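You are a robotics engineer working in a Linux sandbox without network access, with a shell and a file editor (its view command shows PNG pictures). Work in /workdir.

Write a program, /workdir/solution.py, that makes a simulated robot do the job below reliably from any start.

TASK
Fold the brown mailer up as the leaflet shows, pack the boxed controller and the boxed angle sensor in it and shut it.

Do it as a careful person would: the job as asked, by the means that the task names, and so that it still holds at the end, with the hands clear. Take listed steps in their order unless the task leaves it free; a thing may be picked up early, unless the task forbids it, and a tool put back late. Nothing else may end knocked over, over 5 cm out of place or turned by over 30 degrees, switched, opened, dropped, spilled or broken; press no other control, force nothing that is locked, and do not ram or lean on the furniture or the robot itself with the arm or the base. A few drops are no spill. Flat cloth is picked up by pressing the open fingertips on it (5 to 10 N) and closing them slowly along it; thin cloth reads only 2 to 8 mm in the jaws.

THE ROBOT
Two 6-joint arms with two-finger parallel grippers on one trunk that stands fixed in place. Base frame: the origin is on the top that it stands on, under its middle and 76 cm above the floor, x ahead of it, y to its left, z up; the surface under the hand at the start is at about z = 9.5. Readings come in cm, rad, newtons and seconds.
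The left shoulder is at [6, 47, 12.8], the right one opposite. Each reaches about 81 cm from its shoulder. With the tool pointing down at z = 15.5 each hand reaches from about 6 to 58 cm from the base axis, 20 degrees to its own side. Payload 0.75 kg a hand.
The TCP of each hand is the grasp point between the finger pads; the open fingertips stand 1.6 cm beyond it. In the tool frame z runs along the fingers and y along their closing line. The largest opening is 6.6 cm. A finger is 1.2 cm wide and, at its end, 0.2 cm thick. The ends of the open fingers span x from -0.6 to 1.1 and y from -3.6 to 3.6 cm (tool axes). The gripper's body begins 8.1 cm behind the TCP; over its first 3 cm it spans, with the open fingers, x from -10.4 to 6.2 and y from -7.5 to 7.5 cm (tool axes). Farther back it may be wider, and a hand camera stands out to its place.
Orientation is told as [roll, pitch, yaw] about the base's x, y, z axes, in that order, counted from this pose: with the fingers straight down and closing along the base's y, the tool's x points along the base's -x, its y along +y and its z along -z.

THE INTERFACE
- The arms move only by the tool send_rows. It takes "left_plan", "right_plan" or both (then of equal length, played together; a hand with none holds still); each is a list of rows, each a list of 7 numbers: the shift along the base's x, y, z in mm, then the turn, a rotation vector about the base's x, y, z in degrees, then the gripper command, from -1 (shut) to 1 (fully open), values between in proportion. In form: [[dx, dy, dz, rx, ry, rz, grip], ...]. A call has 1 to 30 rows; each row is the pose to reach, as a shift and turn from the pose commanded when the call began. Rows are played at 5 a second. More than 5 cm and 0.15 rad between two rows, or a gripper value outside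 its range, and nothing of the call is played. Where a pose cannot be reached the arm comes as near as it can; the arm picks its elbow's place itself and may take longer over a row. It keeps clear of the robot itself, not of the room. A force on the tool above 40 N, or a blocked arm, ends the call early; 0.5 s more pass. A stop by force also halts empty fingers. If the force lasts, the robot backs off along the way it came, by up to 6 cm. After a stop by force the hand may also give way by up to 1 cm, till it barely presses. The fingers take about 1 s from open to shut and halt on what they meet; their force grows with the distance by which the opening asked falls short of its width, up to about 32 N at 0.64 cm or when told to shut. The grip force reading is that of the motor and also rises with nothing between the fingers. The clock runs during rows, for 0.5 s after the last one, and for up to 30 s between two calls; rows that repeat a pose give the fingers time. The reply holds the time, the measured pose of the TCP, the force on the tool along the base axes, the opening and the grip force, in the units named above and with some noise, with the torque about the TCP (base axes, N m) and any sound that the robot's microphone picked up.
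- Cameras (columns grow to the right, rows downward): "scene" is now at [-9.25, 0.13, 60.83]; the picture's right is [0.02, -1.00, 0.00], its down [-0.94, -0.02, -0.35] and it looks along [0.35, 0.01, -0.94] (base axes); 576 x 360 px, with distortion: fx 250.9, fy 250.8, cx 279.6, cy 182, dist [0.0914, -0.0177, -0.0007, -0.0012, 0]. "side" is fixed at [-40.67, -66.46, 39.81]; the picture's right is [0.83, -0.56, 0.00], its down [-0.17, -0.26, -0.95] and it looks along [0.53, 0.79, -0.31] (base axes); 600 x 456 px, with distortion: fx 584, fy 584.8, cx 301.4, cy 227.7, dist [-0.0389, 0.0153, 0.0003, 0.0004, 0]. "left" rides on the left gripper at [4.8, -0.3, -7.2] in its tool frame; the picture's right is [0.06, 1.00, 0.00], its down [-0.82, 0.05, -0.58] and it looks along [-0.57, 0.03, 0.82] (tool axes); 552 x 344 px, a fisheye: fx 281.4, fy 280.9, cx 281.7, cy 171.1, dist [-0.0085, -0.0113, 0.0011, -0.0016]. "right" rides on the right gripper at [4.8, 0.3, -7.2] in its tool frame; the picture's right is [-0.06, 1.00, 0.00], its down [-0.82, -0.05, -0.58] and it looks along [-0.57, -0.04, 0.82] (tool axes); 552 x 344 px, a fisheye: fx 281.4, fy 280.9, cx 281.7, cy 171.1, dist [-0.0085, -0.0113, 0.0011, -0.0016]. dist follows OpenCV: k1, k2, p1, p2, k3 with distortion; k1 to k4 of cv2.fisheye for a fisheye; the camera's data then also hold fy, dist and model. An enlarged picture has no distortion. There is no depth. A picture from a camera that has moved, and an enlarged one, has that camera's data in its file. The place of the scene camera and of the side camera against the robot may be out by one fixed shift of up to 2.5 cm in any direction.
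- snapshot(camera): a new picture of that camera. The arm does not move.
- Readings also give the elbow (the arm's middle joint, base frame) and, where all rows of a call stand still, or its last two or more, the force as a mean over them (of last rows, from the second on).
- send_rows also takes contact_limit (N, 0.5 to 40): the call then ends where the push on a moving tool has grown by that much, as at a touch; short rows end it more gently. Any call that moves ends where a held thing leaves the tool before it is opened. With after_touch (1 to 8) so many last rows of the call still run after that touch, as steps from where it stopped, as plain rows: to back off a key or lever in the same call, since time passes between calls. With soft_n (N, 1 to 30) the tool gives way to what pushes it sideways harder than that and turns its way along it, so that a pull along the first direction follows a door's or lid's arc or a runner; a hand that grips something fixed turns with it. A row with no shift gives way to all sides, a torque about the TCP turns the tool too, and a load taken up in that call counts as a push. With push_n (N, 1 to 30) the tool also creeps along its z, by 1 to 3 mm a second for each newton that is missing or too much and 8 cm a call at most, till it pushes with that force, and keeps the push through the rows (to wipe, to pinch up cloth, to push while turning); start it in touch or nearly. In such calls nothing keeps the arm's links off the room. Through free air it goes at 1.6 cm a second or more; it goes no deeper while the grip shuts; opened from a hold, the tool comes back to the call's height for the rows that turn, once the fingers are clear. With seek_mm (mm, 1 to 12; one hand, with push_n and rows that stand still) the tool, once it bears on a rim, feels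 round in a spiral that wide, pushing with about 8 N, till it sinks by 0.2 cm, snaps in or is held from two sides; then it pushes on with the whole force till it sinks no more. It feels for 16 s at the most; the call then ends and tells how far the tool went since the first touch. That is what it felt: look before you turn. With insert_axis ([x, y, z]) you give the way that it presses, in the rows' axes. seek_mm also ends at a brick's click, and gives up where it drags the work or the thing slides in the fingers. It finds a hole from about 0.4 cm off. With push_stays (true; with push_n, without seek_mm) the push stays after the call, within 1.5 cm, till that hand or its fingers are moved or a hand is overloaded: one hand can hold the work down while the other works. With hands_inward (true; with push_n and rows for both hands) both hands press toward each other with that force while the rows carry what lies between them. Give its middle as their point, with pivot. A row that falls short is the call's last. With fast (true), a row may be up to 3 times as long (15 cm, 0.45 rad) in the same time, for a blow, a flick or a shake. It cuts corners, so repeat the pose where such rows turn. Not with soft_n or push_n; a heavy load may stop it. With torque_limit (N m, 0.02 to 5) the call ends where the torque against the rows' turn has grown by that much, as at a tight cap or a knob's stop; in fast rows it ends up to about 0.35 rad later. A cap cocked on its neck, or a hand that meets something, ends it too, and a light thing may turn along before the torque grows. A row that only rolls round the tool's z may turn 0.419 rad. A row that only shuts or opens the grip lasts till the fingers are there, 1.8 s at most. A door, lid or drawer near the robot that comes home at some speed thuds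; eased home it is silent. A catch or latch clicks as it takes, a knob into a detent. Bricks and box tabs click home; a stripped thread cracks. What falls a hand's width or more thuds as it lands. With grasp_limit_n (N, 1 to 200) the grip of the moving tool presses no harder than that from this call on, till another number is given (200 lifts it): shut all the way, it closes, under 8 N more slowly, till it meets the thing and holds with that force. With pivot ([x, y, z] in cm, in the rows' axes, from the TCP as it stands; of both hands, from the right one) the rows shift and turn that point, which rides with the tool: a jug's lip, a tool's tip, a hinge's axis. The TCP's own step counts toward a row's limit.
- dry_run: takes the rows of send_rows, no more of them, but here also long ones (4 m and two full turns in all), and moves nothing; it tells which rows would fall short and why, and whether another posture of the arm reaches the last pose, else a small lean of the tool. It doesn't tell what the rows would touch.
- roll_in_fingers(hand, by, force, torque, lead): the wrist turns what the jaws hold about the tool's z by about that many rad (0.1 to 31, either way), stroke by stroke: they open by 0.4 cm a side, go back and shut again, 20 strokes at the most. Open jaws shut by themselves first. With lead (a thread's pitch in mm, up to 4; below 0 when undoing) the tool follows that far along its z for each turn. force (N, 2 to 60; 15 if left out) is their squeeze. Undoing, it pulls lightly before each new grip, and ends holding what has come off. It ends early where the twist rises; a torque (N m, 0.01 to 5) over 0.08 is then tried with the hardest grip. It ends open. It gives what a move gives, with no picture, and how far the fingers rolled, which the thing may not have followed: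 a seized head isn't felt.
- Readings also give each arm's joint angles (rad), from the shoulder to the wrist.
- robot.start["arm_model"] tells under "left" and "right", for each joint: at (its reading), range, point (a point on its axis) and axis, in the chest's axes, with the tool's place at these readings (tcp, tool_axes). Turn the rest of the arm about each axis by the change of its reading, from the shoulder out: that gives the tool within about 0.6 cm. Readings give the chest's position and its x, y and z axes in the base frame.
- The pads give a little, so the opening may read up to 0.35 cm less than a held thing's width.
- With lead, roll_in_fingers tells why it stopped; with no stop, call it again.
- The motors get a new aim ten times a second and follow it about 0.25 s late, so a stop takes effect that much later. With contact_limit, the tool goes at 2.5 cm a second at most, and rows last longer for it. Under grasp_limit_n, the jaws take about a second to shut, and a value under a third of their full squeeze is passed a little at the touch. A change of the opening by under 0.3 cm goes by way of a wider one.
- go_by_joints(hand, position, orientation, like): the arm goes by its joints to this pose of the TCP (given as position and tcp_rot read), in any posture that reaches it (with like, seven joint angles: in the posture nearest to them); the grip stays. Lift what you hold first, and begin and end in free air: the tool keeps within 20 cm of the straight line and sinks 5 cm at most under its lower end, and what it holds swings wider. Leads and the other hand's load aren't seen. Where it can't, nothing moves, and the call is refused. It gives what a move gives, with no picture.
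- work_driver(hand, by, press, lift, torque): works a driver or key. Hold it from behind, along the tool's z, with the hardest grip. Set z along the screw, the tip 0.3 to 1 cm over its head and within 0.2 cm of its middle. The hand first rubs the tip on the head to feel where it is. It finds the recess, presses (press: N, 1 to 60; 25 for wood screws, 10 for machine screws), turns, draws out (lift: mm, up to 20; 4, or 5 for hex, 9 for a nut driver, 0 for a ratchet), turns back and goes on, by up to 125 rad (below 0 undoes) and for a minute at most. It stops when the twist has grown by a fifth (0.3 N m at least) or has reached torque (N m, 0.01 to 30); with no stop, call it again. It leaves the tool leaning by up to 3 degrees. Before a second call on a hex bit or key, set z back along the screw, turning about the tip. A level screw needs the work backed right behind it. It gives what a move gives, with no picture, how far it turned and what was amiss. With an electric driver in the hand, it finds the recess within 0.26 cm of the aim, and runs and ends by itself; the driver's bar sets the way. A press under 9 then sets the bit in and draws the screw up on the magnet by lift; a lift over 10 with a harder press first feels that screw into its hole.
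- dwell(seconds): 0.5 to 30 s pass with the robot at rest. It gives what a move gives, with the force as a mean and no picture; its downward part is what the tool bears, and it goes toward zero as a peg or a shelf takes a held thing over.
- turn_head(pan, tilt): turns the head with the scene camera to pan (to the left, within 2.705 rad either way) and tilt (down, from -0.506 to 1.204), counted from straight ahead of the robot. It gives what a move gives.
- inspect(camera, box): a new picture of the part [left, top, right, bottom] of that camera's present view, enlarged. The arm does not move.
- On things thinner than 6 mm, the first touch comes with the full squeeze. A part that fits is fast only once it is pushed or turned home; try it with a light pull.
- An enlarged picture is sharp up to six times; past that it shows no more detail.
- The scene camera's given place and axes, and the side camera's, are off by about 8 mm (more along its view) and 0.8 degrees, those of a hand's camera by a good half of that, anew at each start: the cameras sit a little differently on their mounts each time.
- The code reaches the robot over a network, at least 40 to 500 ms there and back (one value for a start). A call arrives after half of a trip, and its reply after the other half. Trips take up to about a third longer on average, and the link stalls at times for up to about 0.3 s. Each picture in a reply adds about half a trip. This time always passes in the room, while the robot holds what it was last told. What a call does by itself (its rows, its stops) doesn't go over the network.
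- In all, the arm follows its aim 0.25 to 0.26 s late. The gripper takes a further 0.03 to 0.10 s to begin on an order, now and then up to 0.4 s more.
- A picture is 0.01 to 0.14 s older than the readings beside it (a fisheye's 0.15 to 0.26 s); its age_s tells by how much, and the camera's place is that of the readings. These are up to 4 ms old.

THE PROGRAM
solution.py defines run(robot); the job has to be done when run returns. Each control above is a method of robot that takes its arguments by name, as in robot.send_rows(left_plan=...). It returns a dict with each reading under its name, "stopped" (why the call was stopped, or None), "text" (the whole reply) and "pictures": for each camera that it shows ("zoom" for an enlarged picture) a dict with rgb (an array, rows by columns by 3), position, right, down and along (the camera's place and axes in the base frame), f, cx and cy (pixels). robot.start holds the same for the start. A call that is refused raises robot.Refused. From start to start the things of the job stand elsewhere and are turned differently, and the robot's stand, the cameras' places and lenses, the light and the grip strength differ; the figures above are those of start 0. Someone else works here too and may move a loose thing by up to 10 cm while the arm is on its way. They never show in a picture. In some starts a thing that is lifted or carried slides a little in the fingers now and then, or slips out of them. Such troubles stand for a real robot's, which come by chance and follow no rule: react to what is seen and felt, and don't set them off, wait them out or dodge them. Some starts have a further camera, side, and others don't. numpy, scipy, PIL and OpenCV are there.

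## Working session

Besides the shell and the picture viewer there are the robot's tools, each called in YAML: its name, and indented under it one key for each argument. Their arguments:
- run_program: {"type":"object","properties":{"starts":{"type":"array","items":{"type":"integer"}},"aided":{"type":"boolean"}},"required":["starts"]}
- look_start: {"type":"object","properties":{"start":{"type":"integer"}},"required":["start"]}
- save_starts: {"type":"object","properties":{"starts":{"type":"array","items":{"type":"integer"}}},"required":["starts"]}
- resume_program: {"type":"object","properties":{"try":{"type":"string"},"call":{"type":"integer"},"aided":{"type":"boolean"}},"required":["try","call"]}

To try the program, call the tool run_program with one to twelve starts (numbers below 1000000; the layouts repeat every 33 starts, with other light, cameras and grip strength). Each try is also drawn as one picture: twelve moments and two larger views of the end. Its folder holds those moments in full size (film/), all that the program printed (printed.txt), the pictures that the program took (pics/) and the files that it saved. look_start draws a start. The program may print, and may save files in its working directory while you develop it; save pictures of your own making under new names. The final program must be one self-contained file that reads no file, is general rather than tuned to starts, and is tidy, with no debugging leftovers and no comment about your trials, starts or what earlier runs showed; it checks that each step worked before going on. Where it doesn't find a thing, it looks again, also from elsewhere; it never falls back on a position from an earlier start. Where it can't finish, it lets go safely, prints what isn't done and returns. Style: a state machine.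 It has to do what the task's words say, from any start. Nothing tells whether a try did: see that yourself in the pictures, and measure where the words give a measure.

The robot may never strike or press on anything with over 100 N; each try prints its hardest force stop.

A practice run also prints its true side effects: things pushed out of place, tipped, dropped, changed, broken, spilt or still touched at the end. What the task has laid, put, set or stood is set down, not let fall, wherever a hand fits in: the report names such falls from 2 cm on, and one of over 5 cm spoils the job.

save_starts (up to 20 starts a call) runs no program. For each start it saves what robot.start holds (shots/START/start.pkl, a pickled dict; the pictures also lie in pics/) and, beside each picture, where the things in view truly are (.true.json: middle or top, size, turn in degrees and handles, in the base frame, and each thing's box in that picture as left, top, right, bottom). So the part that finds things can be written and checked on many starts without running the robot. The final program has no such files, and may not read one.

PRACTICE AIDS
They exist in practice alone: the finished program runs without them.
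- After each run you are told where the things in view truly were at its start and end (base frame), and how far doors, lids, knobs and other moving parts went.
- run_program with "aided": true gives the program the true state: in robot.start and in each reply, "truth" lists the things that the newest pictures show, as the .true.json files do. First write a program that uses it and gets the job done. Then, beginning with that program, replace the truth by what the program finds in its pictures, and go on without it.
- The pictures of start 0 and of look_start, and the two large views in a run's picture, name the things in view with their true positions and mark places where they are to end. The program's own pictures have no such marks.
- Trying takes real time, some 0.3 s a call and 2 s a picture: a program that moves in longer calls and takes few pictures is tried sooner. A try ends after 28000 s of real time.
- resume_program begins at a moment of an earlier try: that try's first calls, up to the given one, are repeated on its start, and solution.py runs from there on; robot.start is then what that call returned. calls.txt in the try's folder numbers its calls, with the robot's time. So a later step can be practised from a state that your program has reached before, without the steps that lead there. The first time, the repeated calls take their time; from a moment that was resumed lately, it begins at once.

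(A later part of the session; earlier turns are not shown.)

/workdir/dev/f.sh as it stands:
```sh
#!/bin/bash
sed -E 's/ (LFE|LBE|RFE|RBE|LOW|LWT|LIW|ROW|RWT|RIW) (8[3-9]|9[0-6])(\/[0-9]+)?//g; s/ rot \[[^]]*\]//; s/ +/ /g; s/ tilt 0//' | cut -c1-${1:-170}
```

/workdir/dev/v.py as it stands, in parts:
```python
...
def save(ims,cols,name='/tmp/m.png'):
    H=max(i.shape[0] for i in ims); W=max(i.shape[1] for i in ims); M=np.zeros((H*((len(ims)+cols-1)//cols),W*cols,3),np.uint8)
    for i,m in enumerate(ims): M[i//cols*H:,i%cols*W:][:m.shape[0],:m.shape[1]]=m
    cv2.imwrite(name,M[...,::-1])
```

```bash
cd /workdir && cat $(ls -d runs/* | tail -1)/log.txt | dev/f.sh 150
```

```text
435 #0 TEXT ['3.34 times; it has an f, cx and cy of its own']
435 #208 resumed 439.7 turn_to_pack
440 #208 STATE turn_to_pack
446 #213 look 208 1.00 at [ 9.66 10.97 0.1 ] yaw 151.0 err [-0.74 -0.03 0. ] 1.0 FW 88/89 BW 86
451 #215 hold l tip [ 6.74 5.62 18.34] err [ 0.11 0.11 -0.01] F [ 0.2 -3.5 1.6] w 0.12
468 #222 look 214 0.99 at [12.48 12.13 0.1 ] yaw 20.5 err [-0.72 0.03 0. ] 0.5 FW 88 BW 86
468 #222 STATE pick
468 #223 parcel controller [ 8.41 -22.28 2.4 ] -94.0 0.64
468 #223 room [-inf, np.float64(7.432631820462439)]
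475 #227 parcel controller [ 8.37 -22.58 2.4 ] -95.0 0.78
479 #229 down r tip [ 8.51 -21.2 1.18] err [ 0.02 0.09 -0.02] F [-1.5 1.6 1.8] w 6.59
481 #230 gripped r tip [ 8.49 -21.22 1.1 ] err [-0. 0.07 -0.1 ] F [-0.2 1. 6.1] w 5.38
483 #231 STATE place
491 #235 look 188 0.98 at [12.48 12.13 0.1 ] yaw 20.5 err [-0.72 0.03 0. ] 0.5 FW 88/89 BW 86/85
491 #236 load 0.68 [-0.1 -0.1 0. ] [ 0. -6. -0.]
495 #238 entering r tip [13.68 11.47 4.83] err [-0.26 -0.2 -1.17] F [1.4 4.7 1.1] w 5.38
495 #240 PEEK boxed controller [0.8 0.45 5.2 ] 90.0 4
495 #240 PEEK entering ([13.2, 12.1, 0.1], 20.0, 0) FW 89 BW 85
498 #241 set down r tip [13.72 11.74 0.95] err [-0.22 0.08 0.45] F [1.3 1.4 8. ] w 5.38
498 #243 PEEK boxed controller [1. 0.7 1.3] 90.0 3
498 #243 PEEK set down ([13.2, 12.1, 0.1], 20.0, 0) FW 89 BW 85
503 #245 STATE make_room
503 #246 look 171 0.99 at [12.49 12.21 0.1 ] yaw 20.6 err [-0.71 0.11 0. ] 0.6 FW 88/89 BW 86/85
503 #247 parcel controller [13.26 13.11 2.2 ] 111.0 0.69
512 #250 spread r tip [ 9.61 11.26 0.66] err [-0.19 -0.15 -0.14] F [ 0.1 -0.1 1.2] w 5.22
521 #255 look 212 0.99 at [11.96 12.02 0.1 ] yaw 20.4 err [-0.64 0.02 0. ] 0.4 FW 88 BW 86
521 #256 parcel controller [15.41 13.9 2.2 ] 115.0 0.72
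521 #256 STATE pick
521 #257 parcel angle sensor [ -0.18 -21.64 2.3 ] -95.0 0.72
521 #257 room [np.float64(7.047729966863583), np.float64(5.1834669930355295)]
534 #261 parcel angle sensor [ -0.34 -21.77 2.3 ] -95.0 0.92
538 #263 down r tip [ -0.45 -22.24 1.1 ] err [-0.06 0.03 0. ] F [-0.4 0.1 1.6] w 6.6
540 #264 gripped r tip [ -0.4 -22.27 1.07] err [-0.02 0.01 -0.03] F [ 0.1 -0.3 6.3] w 3.88
542 #265 STATE place
553 #269 look 162 1.00 at [11.95 12.01 0.1 ] yaw 20.4 err [-0.65 0.01 0. ] 0.4 FW 88/89 BW 86/85
553 #270 load 0.87 [ 0. -0.1 -0. ] [-0. 6. -0.]
557 #272 entering r tip [ 9.73 11.13 6.02] err [-0.04 0.12 0.02] F [0.5 1.6 1.1] w 3.88
557 #274 PEEK boxed controller [3.94 0.59 1.2 ] 94.0 0
557 #274 PEEK boxed angle sensor [-2.39 0.44 6.3 ] -91.0 9
557 #274 PEEK entering ([12.6, 12.0, 0.1], 20.0, 0) FW 89 BW 85
560 #275 set down r tip [ 9.57 11.3 0.98] err [-0.2 0.29 0.48] F [0.1 0. 9.6] w 3.88
560 #277 PEEK boxed controller [3.94 0.59 1.1 ] 94.0 0
560 #277 PEEK boxed angle sensor [-2.42 0.67 1.4 ] -91.0 6
560 #277 PEEK set down ([12.6, 12.0, 0.1], 20.0, 0) FW 89 BW 85
565 #279 STATE hold_tuck
573 #284 look 196 0.97 at [11.95 11.96 0.1 ] yaw 20.4 err [-0.65 -0.04 0. ] 1.4 FW 89 BW 85/85
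577 #286 hold l tip [ 9.82 17.75 18.3 ] err [ 0.01 0.02 -0.05] F [-0.9 0.3 7.2] w 0.1
577 #286 STATE fold_wing
584 #289 look 224 0.95 at [ 7.34 17.94 0.1 ] yaw -49.6 err [-0.76 -0.16 0. ] 1.4 FW 89 BW 85/85
587 #290 hold l tip [11.96 22. 18.19] err [-0.11 0.04 -0.16] F [-0.9 1. -0.2] w 0.14
599 #295 swept l tip [11.98 22.08 18.18] err [-0.05 -0.06 0.23] F [ 1.9 -3. 7.2] w 0.14
599 #295 swept r tip [14.16 17.43 10.85] err [-0.05 0.13 0.08] F [-1.3 -2.9 0.1] w 3.4
599 #296 PEEK boxed controller [3.92 0.55 1.2 ] 94.0 0
599 #296 PEEK boxed angle sensor [-2.42 0.67 1.1 ] -91.0 0
599 #296 PEEK swept ([7.8, 18.1, 0.1], -51.0, 0) RLWi 141 FW 89 BW 85
601 #297 pinched l tip [11.98 22.06 18.17] err [-0.04 -0.08 0.22] F [ 2. -1.6 5.2] w 0.14
601 #297 pinched r tip [14.43 17.84 10.81] err [-0.41 0.01 0.09] F [-4.5 -7.3 -0.1] w 0.56
601 #299 PEEK boxed controller [3.91 0.7 1.1 ] 94.0 2
601 #299 PEEK boxed angle sensor [-2.49 0.73 1. ] -90.0 2
601 #299 PEEK pinched ([7.8, 17.9, 0.3], -51.0, 2) RLWi 172 FW 89 BW 86
606 #302 look 299 0.86 at [ 7.2 17.74 -0.08] yaw -49.8 err [-0.6 -0.16 -0.18] 1.2 FW 90 BW 85/86 RLWi 96/94
613 #304 STATE fold_wing
623 #308 look 87 1.00 at [12.49 17.96 0.1 ] yaw 107.7 err [-0.81 -0.14 0. ] 0.7 FW 90 BW 87/86 RLWi 96/94
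626 #309 hold l tip [ 6.39 16.03 18.04] err [-0.04 0. -0.3 ] F [ 0. -4.2 0.6] w 0.11
638 #314 swept l tip [ 6.29 16.24 18.05] err [-0.14 0.03 0.11] F [-0.1 -1.8 4.5] w 0.11
638 #314 swept r tip [ 9.75 11.89 10.83] err [0.25 0.06 0.03] F [-0.7 -5.1 -0.6] w 3.44
638 #315 PEEK boxed controller [3.85 0.54 1.1 ] 94.0 1
638 #315 PEEK boxed angle sensor [-2.5 0.71 1. ] -91.0 1
638 #315 PEEK swept ([13.2, 18.5, 0.2], 108.0, 1) RLWi 94 LLWi 127 FW 89 BW 86
640 #316 pinched l tip [ 6.4 16.24 18.03] err [-0.02 0.03 0.09] F [ 0.8 -5.3 3.7] w 0.11
640 #316 pinched r tip [ 8.45 11.68 10.68] err [-0.27 0.11 -0.05] F [ 0.3 8.1 -1.7] w 0.55
640 #318 PEEK boxed controller [3.84 0.6 1.1 ] 94.0 4
640 #318 PEEK boxed angle sensor [-2.42 0.64 1.1 ] -91.0 4
640 #318 PEEK pinched ([13.3, 18.3, 0.4], 107.0, 4) RLWi 94 LLWi 172 L 3 FW 89 BW 86
645 #321 look 183 0.88 at [12.48 18.24 0.28] yaw 107.7 err [-0.82 -0.16 0.08] 0.7 tilt 1 FW 90 BW 87/86 LLWi 99/96 RLWi 96/94
652 #323 STATE fold_tuck
657 #326 look 133 0.92 at [13.48 14.54 0.1 ] yaw 168.2 err [-0.72 -0.06 0. ] 1.2 FW 88 BW 95/86 L 7/0 LLWi 99/96 RLWi 96/94
661 #327 hold l tip [13.12 12.81 17.99] err [-0. -0.02 -0.11] F [ 1.4 -3. 0.7] w 0.13
664 #328 tuck l tip [13.4 14.21 16.46] err [-0.03 -0.08 0.03] F [ 0.3 -0.8 2.2] w 0.14
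664 #329 PEEK boxed controller [3.87 0.58 1.1 ] 94.0 3
664 #329 PEEK boxed angle sensor [-2.39 0.58 1.1 ] -90.0 3
664 #329 PEEK tuck ([14.3, 15.0, 0.4], 167.0, 3) TF 41 RLWi 94 LLWi 96 L 14 FW 89 BW 91
668 #330 tuck l tip [13.49 14.57 14.76] err [0.02 0.06 0.34] F [-1.5 2.5 6.8] w 0.13
668 #331 PEEK boxed controller [3.89 0.49 1.2 ] 94.0 0
668 #331 PEEK boxed angle sensor [-2.51 0.65 1.1 ] -91.0 0
668 #331 PEEK tuck ([14.1, 14.8, 0.1], 167.0, 0) TF 86 RLWi 94 LLWi 96 L 20 FW 89 BW 91
676 #335 look 188 0.98 at [13.46 15.05 0.1 ] yaw 167.6 err [-0.74 -0.05 0. ] 0.6 FW 88/89 BW 92 L 7/8 TF 45/44 LLWi 99/96 RLWi 96/94
676 #335 STATE shut_lid
680 #338 look 184 0.98 at [13.45 15.05 0.1 ] yaw 167.7 err [-0.75 -0.05 0. ] 0.7 FW 88/89 BW 92/91 L 7/8 TF 45/44 LLWi 99/96 RLWi 96/94
694 #344 backed l tip [13.68 16.34 13.21] err [-0.05 0.08 0.1 ] F [ 1.4 -0.9 2.9] w 3.69
694 #344 backed r tip [12.23 10.25 4.97] err [-0.21 -0.13 -0.14] F [-2.8 -7.1 0.4] w 0.03
694 #346 PEEK boxed controller [3.89 0.49 1.2 ] 94.0 0
694 #346 PEEK boxed angle sensor [-2.51 0.65 1.1 ] -91.0 0
694 #346 PEEK backed ([14.2, 15.2, 0.1], 167.0, 0) TF 87 RLWi 94 LLWi 96 L 34 BW 91
697 #347 leant l tip [13.61 15.77 10.66] err [-0.02 -0.03 0.26] F [1.3 0.2 4.8] w 3.69
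697 #347 leant r tip [12.22 10.35 5.02] err [-0.22 -0.04 -0.09] F [-0.8 -5.6 0.9] w 0.03
697 #349 PEEK boxed controller [3.89 0.49 1.2 ] 94.0 0
697 #349 PEEK boxed angle sensor [-2.51 0.65 1.1 ] -91.0 0
697 #349 PEEK leant ([14.3, 15.3, 0.1], 167.0, 0) TF 124 RLWi 94 LLWi 96 L 36 FW 89 BW 91
701 #350 entered l tip [13.76 16.86 7.88] err [-0.13 -0.18 0.3 ] F [ 0.5 -6.1 3.3] w 4.27
701 #350 entered r tip [12.22 10.49 5.08] err [-0.22 0.1 -0.03] F [-0.7 -3. 0. ] w 0.03
701 #352 PEEK boxed controller [3.87 0.58 1.2 ] 94.0 0
701 #352 PEEK boxed angle sensor [-2.51 0.65 1.1 ] -91.0 0
701 #352 PEEK entered ([14.3, 15.7, 0.1], 167.0, 0) TF 126 RLWi 94 LLWi 96 L 62 FW 88 BW 91
706 #355 shut l tip [14.17 18.54 7.28] err [-0.19 -0.64 1.25] F [-4.6 8.4 35.7] w 6.39
706 #357 PEEK boxed controller [3.94 0.7 1.1 ] 93.0 0
706 #357 PEEK boxed angle sensor [-2.63 0.73 1.1 ] -91.0 0
706 #357 PEEK shut ([14.5, 16.3, 0.1], 167.0, 0) TF 97 RLWi 95 LLWi 95 L 78 FW 86 BW 89
709 #360 PEEK boxed controller [4.02 0.82 1.2 ] 93.0 0
709 #360 PEEK boxed angle sensor [-2.56 0.85 1.1 ] -90.0 0
709 #360 PEEK free ([14.6, 16.9, 0.1], 167.0, 0) TF 101 RLWi 94 LLWi 95 L 60 FW 86 BW 88
720 #363 PEEK boxed controller [4.02 0.82 1.2 ] 93.0 0
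720 #363 PEEK boxed angle sensor [-2.56 0.85 1.1 ] -90.0 0
720 #363 PEEK later ([14.6, 16.9, 0.1], 167.0, 0) TF 101 RLWi 94 LLWi 95 L 60 FW 86 BW 88
720 #363 END done cpu 438
```

```bash
cd /workdir && python3 dev/lk.py 057_start18 326 308 c=2 && cp /tmp/m.png /tmp/a.png && python3 dev/lk.py 057_start18 326 308 prior c=2 && python3 -c "
from PIL import Image
a,b=Image.open('/tmp/a.png'),Image.open('/tmp/m.png'); m=Image.new('RGB',(a.width,a.height*2)); m.paste(a,(0,0)); m.paste(b,(0,a.height)); m.save('/tmp/m.png')"; grep -n "entering\|TEXT" runs/057*/log.txt | cut -c1-200; sed -n '268,285p' runs/057*/calls.txt
```

```text
1:435 #0 TEXT ['3.34 times; it has an f, cx and cy of its own']
16:495 #238   entering r tip [13.68 11.47  4.83] err [-0.26 -0.2  -1.17] rot [-1.    0.06  0.38] F [1.4 4.7 1.1] w 5.38
18:495 #240   PEEK entering ([13.2, 12.1, 0.1], 20.0, 0) RWT 95 RFE 89 RIW 84 ROW 90 RBE 89 FW 89 BW 85 LWT 93 LIW 86 LFE 89 LOW 90
37:557 #272   entering r tip [ 9.73 11.13  6.02] err [-0.04  0.12  0.02] rot [-0.05  0.12  0.13] F [0.5 1.6 1.1] w 3.88
40:557 #274   PEEK entering ([12.6, 12.0, 0.1], 20.0, 0) RWT 95 RFE 89 RIW 84 FW 89 BW 85 LWT 93 LIW 86 LFE 89 LOW 90 LBE 89
268 548.0 s send_rows
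269 548.1 s inspect
270 548.9 s snapshot
271 550.3 s send_rows
272 552.1 s send_rows
273 552.3 s snapshot
274 552.7 s snapshot
275 555.3 s send_rows
276 555.6 s snapshot
277 555.9 s snapshot
278 557.9 s send_rows
279 560.1 s send_rows
280 561.2 s send_rows
281 563.9 s send_rows
282 564.9 s send_rows
283 567.6 s send_rows
284 567.9 s inspect
285 569.7 s send_rows
```

View /tmp/m.png

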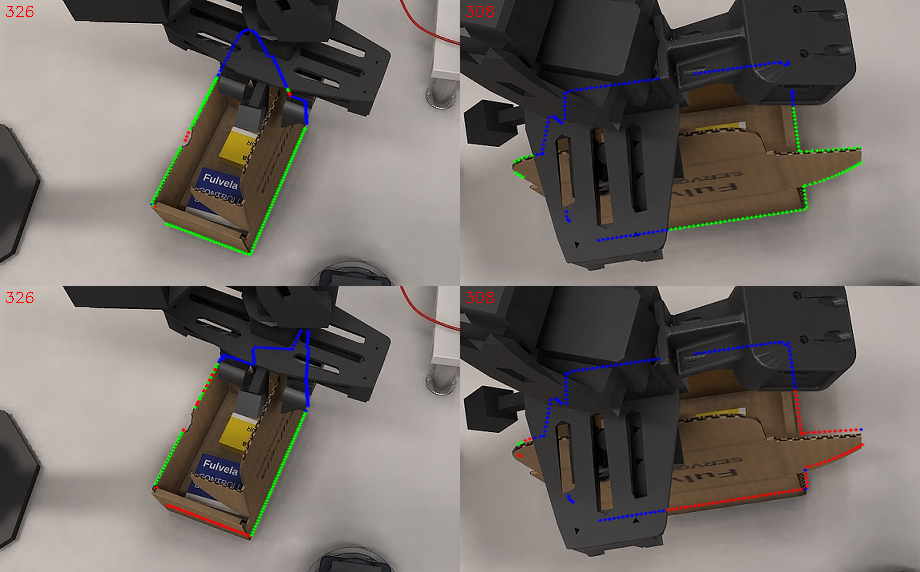

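```bash
cd /workdir && wc -l src/*.py dev/*.py && cat src/a_geometry.py src/c_arms.py
```

```text
   142 src/a_geometry.py
   264 src/b_vision.py
   244 src/c_arms.py
    64 src/d_boxes.py
   114 src/d_eyes.py
   471 src/e_job.py
   140 src/f_pack.py
   124 src/g_shut.py
     5 src/z_run.py
   115 dev/L.py
     8 dev/build.py
    21 dev/cam.py
    71 dev/devtail.py
    22 dev/e.py
     6 dev/ed.py
    36 dev/fake.py
     8 dev/fr.py
    15 dev/geo.py
    24 dev/kin.py
    11 dev/lg.py
    93 dev/lib0.py
   101 dev/lib1.py
   129 dev/lib2.py
    22 dev/lk.py
    13 dev/mont.py
    22 dev/ortho.py
   264 dev/sim.py
    15 dev/st.py
    16 dev/top.py
     6 dev/tr.py
    20 dev/v.py
  2606 total
"""Folds a roll-end mailer, packs two boxed parts in it and shuts it.

Lengths are in cm and angles in degrees, except joint angles (rad). The mailer's own axes are u (across, to its
right), v (from the front wall to the lid) and w (up from its floor).
"""
import copy
import re

import cv2
import numpy as np
from scipy.optimize import least_squares
from scipy.spatial.transform import Rotation

# ---------------------------------------------------------------- vectors and turns


def vec(*values):
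    return np.array(values, float)


def unit(v):
    return v / np.maximum(np.linalg.norm(v, axis=-1, keepdims=True), 1e-9)


def sin(degrees):
    return np.sin(np.radians(degrees))


def cos(degrees):
    return np.cos(np.radians(degrees))


def wrap(degrees):
    return (degrees + 180) % 360 - 180


def heading(v):
    return float(np.degrees(np.arctan2(v[1], v[0])))


def level(degrees):
    return vec(cos(degrees), sin(degrees), 0)


def turn(rotation_vector):
    return cv2.Rodrigues(np.radians(np.asarray(rotation_vector, float)))[0]


def turn_vector(matrix):
    return np.degrees(Rotation.from_matrix(matrix).as_rotvec())


X, Y, Z = np.eye(3)

# ---------------------------------------------------------------- the mailer

CARD = 0.2
HALF_DEPTH = 4.85
WALL = 6.25
EAR_HINGE = 7.92
SIDE_HINGE = 8.2
LID_HINGE = 11.1
TUCK_HINGE = 20.55
TUCK = 5.6
WING_HINGE = 7.24
SIDES = {'left': -1, 'right': 1}


def make_panels():
    """name: (parent, a point on the hinge, the hinge's axis, the outline on the flat blank)."""
    def mirrored(half):
        return half + [(-u, v) for u, v in reversed(half)]

    panels = {
        'floor': (None, (0, 0), (1, 0), mirrored([(8.2, -4.85), (8.2, 4.85)])),
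        'front wall': ('floor', (0, -4.85), (-1, 0), mirrored([(7.92, -11.1), (7.92, -4.85)])),
        'back wall': ('floor', (0, 4.85), (1, 0), mirrored([(7.92, 4.85), (7.92, 11.1)])),
        'lid': ('back wall', (0, 11.1), (1, 0), mirrored([(7.24, 11.1), (7.24, 20.55)])),
        'tuck flap': ('lid', (0, 20.55), (1, 0),
                      mirrored([(6.75, 20.55), (6.75, 24.3), (6.4, 25.3), (5.6, 25.95), (4.7, 26.15)])),
    }
    ear = [(7.92, 5.15), (12.0, 5.15), (12.35, 5.5), (12.35, 9.45), (9.9, 10.75), (7.92, 10.9)]
    wing = [(7.24, 11.3), (8.3, 11.45), (9.4, 11.9), (10.6, 12.8), (11.6, 13.9), (12.55, 15.3), (12.55, 18.1),
            (7.24, 19.9)]
    for side, s in SIDES.items():
        for part, parent, hinge, outline in (
                ('front ear', 'front wall', 7.92, [(u, -v) for u, v in ear]),
                ('back ear', 'back wall', 7.92, ear),
                ('outer wall', 'floor', 8.2, [(8.2, -4.85), (8.8, -5), (14.45, -5), (14.45, 5), (8.8, 5), (8.2, 4.85)]),
                ('wall top', side + ' outer wall', 14.45, [(14.45, -4.63), (15.02, -4.63), (15.02, 4.63), (14.45, 4.63)]),
                ('inner wall', side + ' wall top', 15.02, [(15.02, -4.63), (21.05, -4.33), (21.05, 4.33), (15.02, 4.63)]),
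                ('lid wing', 'lid', 7.24, wing)):
            panels[f'{side} {part}'] = (parent, (s * hinge, 0), (0, -s), [(s * u, v) for u, v in outline])
    return panels


PANELS = make_panels()
NAMES = list(PANELS)


class Mailer:
    """Where the middle of the mailer's floor is, how the floor is turned and how far each crease is folded."""

    def __init__(self, origin, yaw):
        self.origin = vec(origin[0], origin[1], CARD / 2)
        self.axes = turn(yaw * Z)
        self.fold = dict.fromkeys(NAMES[1:], 0.0)

    @property
    def yaw(self):
        return heading(self.axes[:, 0])

    def at(self, u, v, w=0.0):
        return self.origin + self.axes @ vec(u, v, w)

    def along(self, u, v, w=0.0):
        return self.axes @ vec(u, v, w)

    def frames(self):
        """For each panel, the turn and the shift that take points of the flat blank to where they now are."""
        frames = {'floor': (self.axes, self.origin)}
        for name, (parent, pivot, axis, _) in PANELS.items():
            if parent:
                bend, pivot = turn(self.fold[name] * vec(*axis, 0)), vec(*pivot, 0)
                axes, origin = frames[parent]
                frames[name] = (axes @ bend, origin + axes @ (pivot - bend @ pivot))
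        return frames

    def on(self, name, u, v, w=0.0):
        axes, origin = self.frames()[name]
        return origin + axes @ vec(u, v, w)

    def folded(self, fold):
        other = copy.deepcopy(self)
        other.fold.update(fold)
        return other

    def placed(self, x, y, yaw, lift=0.0):
        other = Mailer((x, y), yaw).folded(self.fold)
        other.origin[2] += lift
        return other

# ---------------------------------------------------------------- the arms

HANDS = ('left', 'right')
SHOULDER = {'left': vec(6, 47, 12.8), 'right': vec(6, -47, 12.8)}
JOINT_LOW = vec(-3.0, -1.78, 0.07, -3.0, -1.78, -3.0)
JOINT_HIGH = vec(3.0, 1.19, 3.05, 3.0, 2.15, 3.0)
TOOL_ON_WRIST = np.array([[0, 0, 1.0], [0, 1, 0], [-1, 0, 0]])
TOOL_DOWN = np.diag([-1.0, 1, -1])
FINGERTIP = vec(0.4, 0, 1.62)
OPEN = 6.6


class Failed(Exception):
    """A step did not work."""


class Pose:
    """The point between the fingertips, the tool's axes and the opening of the jaws (below 0: squeezing)."""

    def __init__(self, tip, axes, opening):
        self.tip, self.axes, self.opening = tip, axes, opening

    @property
    def tcp(self):
        return self.tip - self.axes @ FINGERTIP

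    def shifted(self, shift):
        return Pose(self.tip + shift, self.axes, self.opening)

    def opened(self, opening):
        return Pose(self.tip, self.axes, opening)

    def back(self, distance):
        return self.shifted(-distance * self.axes[:, 2])

    def at_height(self, z):
        return self.shifted((z - self.tip[2]) * Z)

    def turned(self, rotation, about):
        return Pose(about + rotation @ (self.tip - about), rotation @ self.axes, self.opening)

    def toward(self, other, t):
        return Pose(self.tip + t * (other.tip - self.tip), turn(t * turn_vector(other.axes @ self.axes.T)) @ self.axes,
                    self.opening + t * (other.opening - self.opening))


def tool_axes(fingers, bulk):
    """The fingers point one way, and the bulky side of the hand, toward which its camera looks, about another."""
    fingers = unit(fingers)
    back = unit((bulk @ fingers) * fingers - bulk)
    return np.stack([back, np.cross(fingers, back), fingers], 1)


def slant(toward, tilt):
    """The direction that points down, tilted toward a heading."""
    return sin(tilt) * level(toward) - cos(tilt) * Z


def about(axis, radians):
    return cv2.Rodrigues(axis * radians)[0]


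def forward(hand, q):
    """The TCP and the tool's axes at these joint angles."""
    s = SIDES[hand]
    axes = about(Z, s * q[0]) @ about(Y, q[1])
    elbow = SHOULDER[hand] + axes @ vec(6, 0, 30)
    axes = axes @ about(Y, q[2] - np.pi / 2)
    wrist = elbow + 30 * axes[:, 0]
    axes = axes @ about(X, s * q[3]) @ about(Y, q[4]) @ about(X, s * q[5])
    return wrist + 20 * axes[:, 0], axes @ TOOL_ON_WRIST


def inverse(hand, tcp, axes, near=None):
    """Joint angles for a pose: the posture nearest to `near`, else the one with the wrist bent down."""
    s = SIDES[hand]
    span = tcp - 20 * axes[:, 2] - SHOULDER[hand]
    azimuth, distance, upper = np.arctan2(span[1], span[0]), np.linalg.norm(span), np.hypot(6, 30)
    if not 3 < distance < upper + 30:
        return None
    rise = np.arcsin(span[2] / distance) + np.arccos((upper ** 2 + distance ** 2 - 900) / (2 * upper * distance))
    shoulder = np.arctan2(30, 6) - rise
    elbow = np.pi - np.arccos((upper ** 2 + 900 - distance ** 2) / (60 * upper)) + np.arctan2(6, 30)
    rest = (about(Z, azimuth) @ about(Y, shoulder + elbow - np.pi / 2)).T @ axes @ TOOL_ON_WRIST.T
    twist, bend, roll = np.arctan2(rest[1, 0], -rest[2, 0]), np.arccos(np.clip(rest[0, 0], -1, 1)), np.arctan2(*rest[0, 1:])
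    q = vec(s * azimuth, shoulder, elbow, s * twist, bend, s * roll)
    flipped = (q * [1, 1, 1, 1, -1, 1] + np.pi * vec(1, 1, 1, 2, 1, 2)) % (2 * np.pi) - np.pi
    return flipped if near is not None and abs(flipped - near).sum() < abs(q - near).sum() else q


class Arm:
    """One arm: what it was told, where it truly is, and how to lead it so that sag and friction cancel."""

    def __init__(self, hand, reply):
        self.hand = hand
        self.zero = np.zeros(6)
        self.drift = np.zeros(6)
        self.read(reply)
        self.anchor(forward(hand, self.joints), OPEN)

    def read(self, reply):
        def get(name):
            return np.array(reply[f'{self.hand}_{name}'], float)

        rough = np.delete(get('joint angles'), 2)
        fine = inverse(self.hand, get('position'), Rotation.from_euler('xyz', get('tcp_rot')).as_matrix() @ TOOL_DOWN, rough)
        self.joints = rough if fine is None or abs(fine - rough).max() > 0.05 else fine
        self.width, self.force = float(get('grip_width')), get('ft_force')

    def pose_at(self, joints, opening):
        tcp, axes = forward(self.hand, joints + self.zero)
        return Pose(tcp + axes @ FINGERTIP, axes, opening)

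    @property
    def pose(self):
        return self.pose_at(self.joints, self.width)

    def calibrate(self, zero):
        self.zero = zero
        self.aim = self.pose_at(self.aim_joints, self.aim.opening)

    def joints_for(self, pose, near=None):
        """The joint readings at which the hand truly has this pose, or None where it is out of reach."""
        q = inverse(self.hand, pose.tcp, pose.axes, near)
        if q is None:
            return None
        within = np.clip(q - self.zero, JOINT_LOW, JOINT_HIGH)
        return within if abs(q - self.zero - within).max() < 0.04 else None

    def slack(self, q):
        """How far each joint sags from its command, and how far friction lets it stay off that."""
        tcp, axes = forward(self.hand, q)
        radius = np.linalg.norm((tcp - 10 * axes[:, 2] - SHOULDER[self.hand])[:2])
        return vec(0, 0.5 * radius, 4.5, -1.5, 3, 0) / 1000, vec(3, 5 + 0.27 * radius, 8.5, 2.5, 4, 3) / 1000

    def anchor(self, command, opening):
        self.command, self.aim_joints = command, self.joints
        self.aim = self.pose_at(self.joints, opening)
        told = inverse(self.hand, *command, self.joints)
        sag, friction = self.slack(self.joints)
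        self.way = np.zeros(6) if told is None else np.clip((sag + told - self.joints) / friction, -1, 1)

    def lead(self, pose):
        """Takes a pose as the next aim and gives the TCP and axes to command for it."""
        q = self.joints_for(pose, self.aim_joints)
        if q is None or abs(q - self.aim_joints).max() > 1.2:
            raise Failed(f'the {self.hand} hand cannot reach {np.round(pose.tip, 1)}')
        self.way = np.clip(self.way + (q - self.aim_joints) / 0.002, -1, 1)
        self.aim, self.aim_joints = pose, q
        sag, friction = self.slack(q)
        self.command = forward(self.hand, q - sag - self.drift + friction * self.way)
        return self.command


class Hands:
    """Moves both arms along true poses."""

    def __init__(self, robot):
        self.robot = robot
        self.arms = {hand: Arm(hand, robot.start) for hand in HANDS}
        self.heard = ''
        self.holder = None

    def __getitem__(self, hand):
        return self.arms[hand]

    def take(self, reply):
        for arm in self.arms.values():
            arm.read(reply)
        self.heard += reply['text']

    def reset(self, hand):
        """Makes the commanded pose known again; the hand must be in free air."""
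        arm = self.arms[hand]
        tcp, axes = forward(hand, arm.joints)
        self.take(self.robot.go_by_joints(hand=hand, position=tcp.tolist(), like=np.insert(arm.joints, 2, 0).tolist(),
                                          orientation=Rotation.from_matrix(axes @ TOOL_DOWN).as_euler('xyz').tolist()))
        arm.anchor((tcp, axes), arm.aim.opening)

    def move(self, speed=2.5, hold=0, free=True, fast=False, **paths):
        """Leads each named hand through its pose or poses, at most `speed` cm a row; `free` if nothing is touched."""
        paths = {hand: path if isinstance(path, list) else [path] for hand, path in paths.items()}
        rows = {hand: [self.arms[hand].aim] for hand in paths}
        for i in range(max(map(len, paths.values()))):
            legs = {hand: (rows[hand][-1], path[min(i, len(path) - 1)]) for hand, path in paths.items()}
            count = max(max(np.linalg.norm(b.tip - a.tip) / speed, abs(b.opening - a.opening) / 1.5, 0.5,
                            np.linalg.norm(turn_vector(b.axes @ a.axes.T)) / (12 if fast else 5.5)) for a, b in legs.values())
            count = int(np.ceil(count - 1e-6))
            for hand, (a, b) in legs.items():
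                rows[hand] += [a.toward(b, (k + 1) / count) for k in range(count)]
        rows = {hand: poses[1:] + poses[-1:] * hold for hand, poses in rows.items()}
        for hand, poses in rows.items():
            trial = copy.deepcopy(self.arms[hand])
            for pose in poses:
                trial.lead(pose)
        first, count = 0, len(next(iter(rows.values())))
        aims = {hand: [arm.aim] * count for hand, arm in self.arms.items()}
        for _ in range(25):
            played = self.play({hand: poses[first:first + 30] for hand, poses in rows.items()}, free, fast)
            first += played
            if first >= count:
                return
            if played < 30:
                rows = {**aims, **rows}
        raise Failed('the move was stopped again and again')

    def play(self, rows, free, fast):
        """Sends one call's rows and tells how many were played; card slipping past idle fingers only interrupts them."""
        plans, before = {}, {hand: self.arms[hand].joints for hand in rows}
        for hand, poses in rows.items():
            arm = self.arms[hand]
            origin, start_axes = arm.command
            plans[hand + '_plan'] = [
                [*(10 * (tcp - origin)).tolist(), *turn_vector(axes @ start_axes.T).tolist(),
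                 float(np.clip(2 * pose.opening / OPEN - 1, -1, 1))] for pose in poses for tcp, axes in [arm.lead(pose)]]
        reply = self.robot.send_rows(**plans, fast=fast)
        self.take(reply)
        if not reply['stopped']:
            for hand in rows if free else ():
                arm = self.arms[hand]
                arm.drift += 0.35 * (arm.joints - arm.aim_joints) * (abs(arm.joints - before[hand]) > 0.004)
            return 30
        for hand, arm in self.arms.items():
            arm.anchor(forward(hand, arm.joints), arm.aim.opening)
        slipped = re.search(r'row (\d+) \((\w+) hand\): the held thing left', reply['stopped'])
        if not slipped or slipped[2] == self.holder:
            raise Failed(f'the move was stopped: {reply["stopped"]}')
        return int(slipped[1]) - 1

    def swing(self, hand, goal):
        """The poses along which a hand gets to a goal by turning each joint evenly."""
        arm = self.arms[hand]
        end = arm.joints_for(goal)
        if end is None:
            raise Failed(f'the {hand} hand cannot reach {np.round(goal.tip, 1)}')
        fine = [arm.pose_at(arm.aim_joints + t * (end - arm.aim_joints), goal.opening) for t in np.linspace(0, 1, 41)]
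        effort = np.cumsum([0] + [max(np.linalg.norm(b.tip - a.tip) / 4.6, np.linalg.norm(turn_vector(b.axes @ a.axes.T)) / 11)
                                  for a, b in zip(fine, fine[1:])])
        shares = np.interp(np.linspace(0, effort[-1], int(effort[-1]) + 2)[1:], effort, np.linspace(0, 1, 41))
        return [arm.pose_at(arm.aim_joints + t * (end - arm.aim_joints), goal.opening) for t in shares[:-1]] + [goal]

    def travel(self, **goals):
        self.move(speed=5, hold=1, fast=True, **{hand: self.swing(hand, goal) for hand, goal in goals.items()})
```

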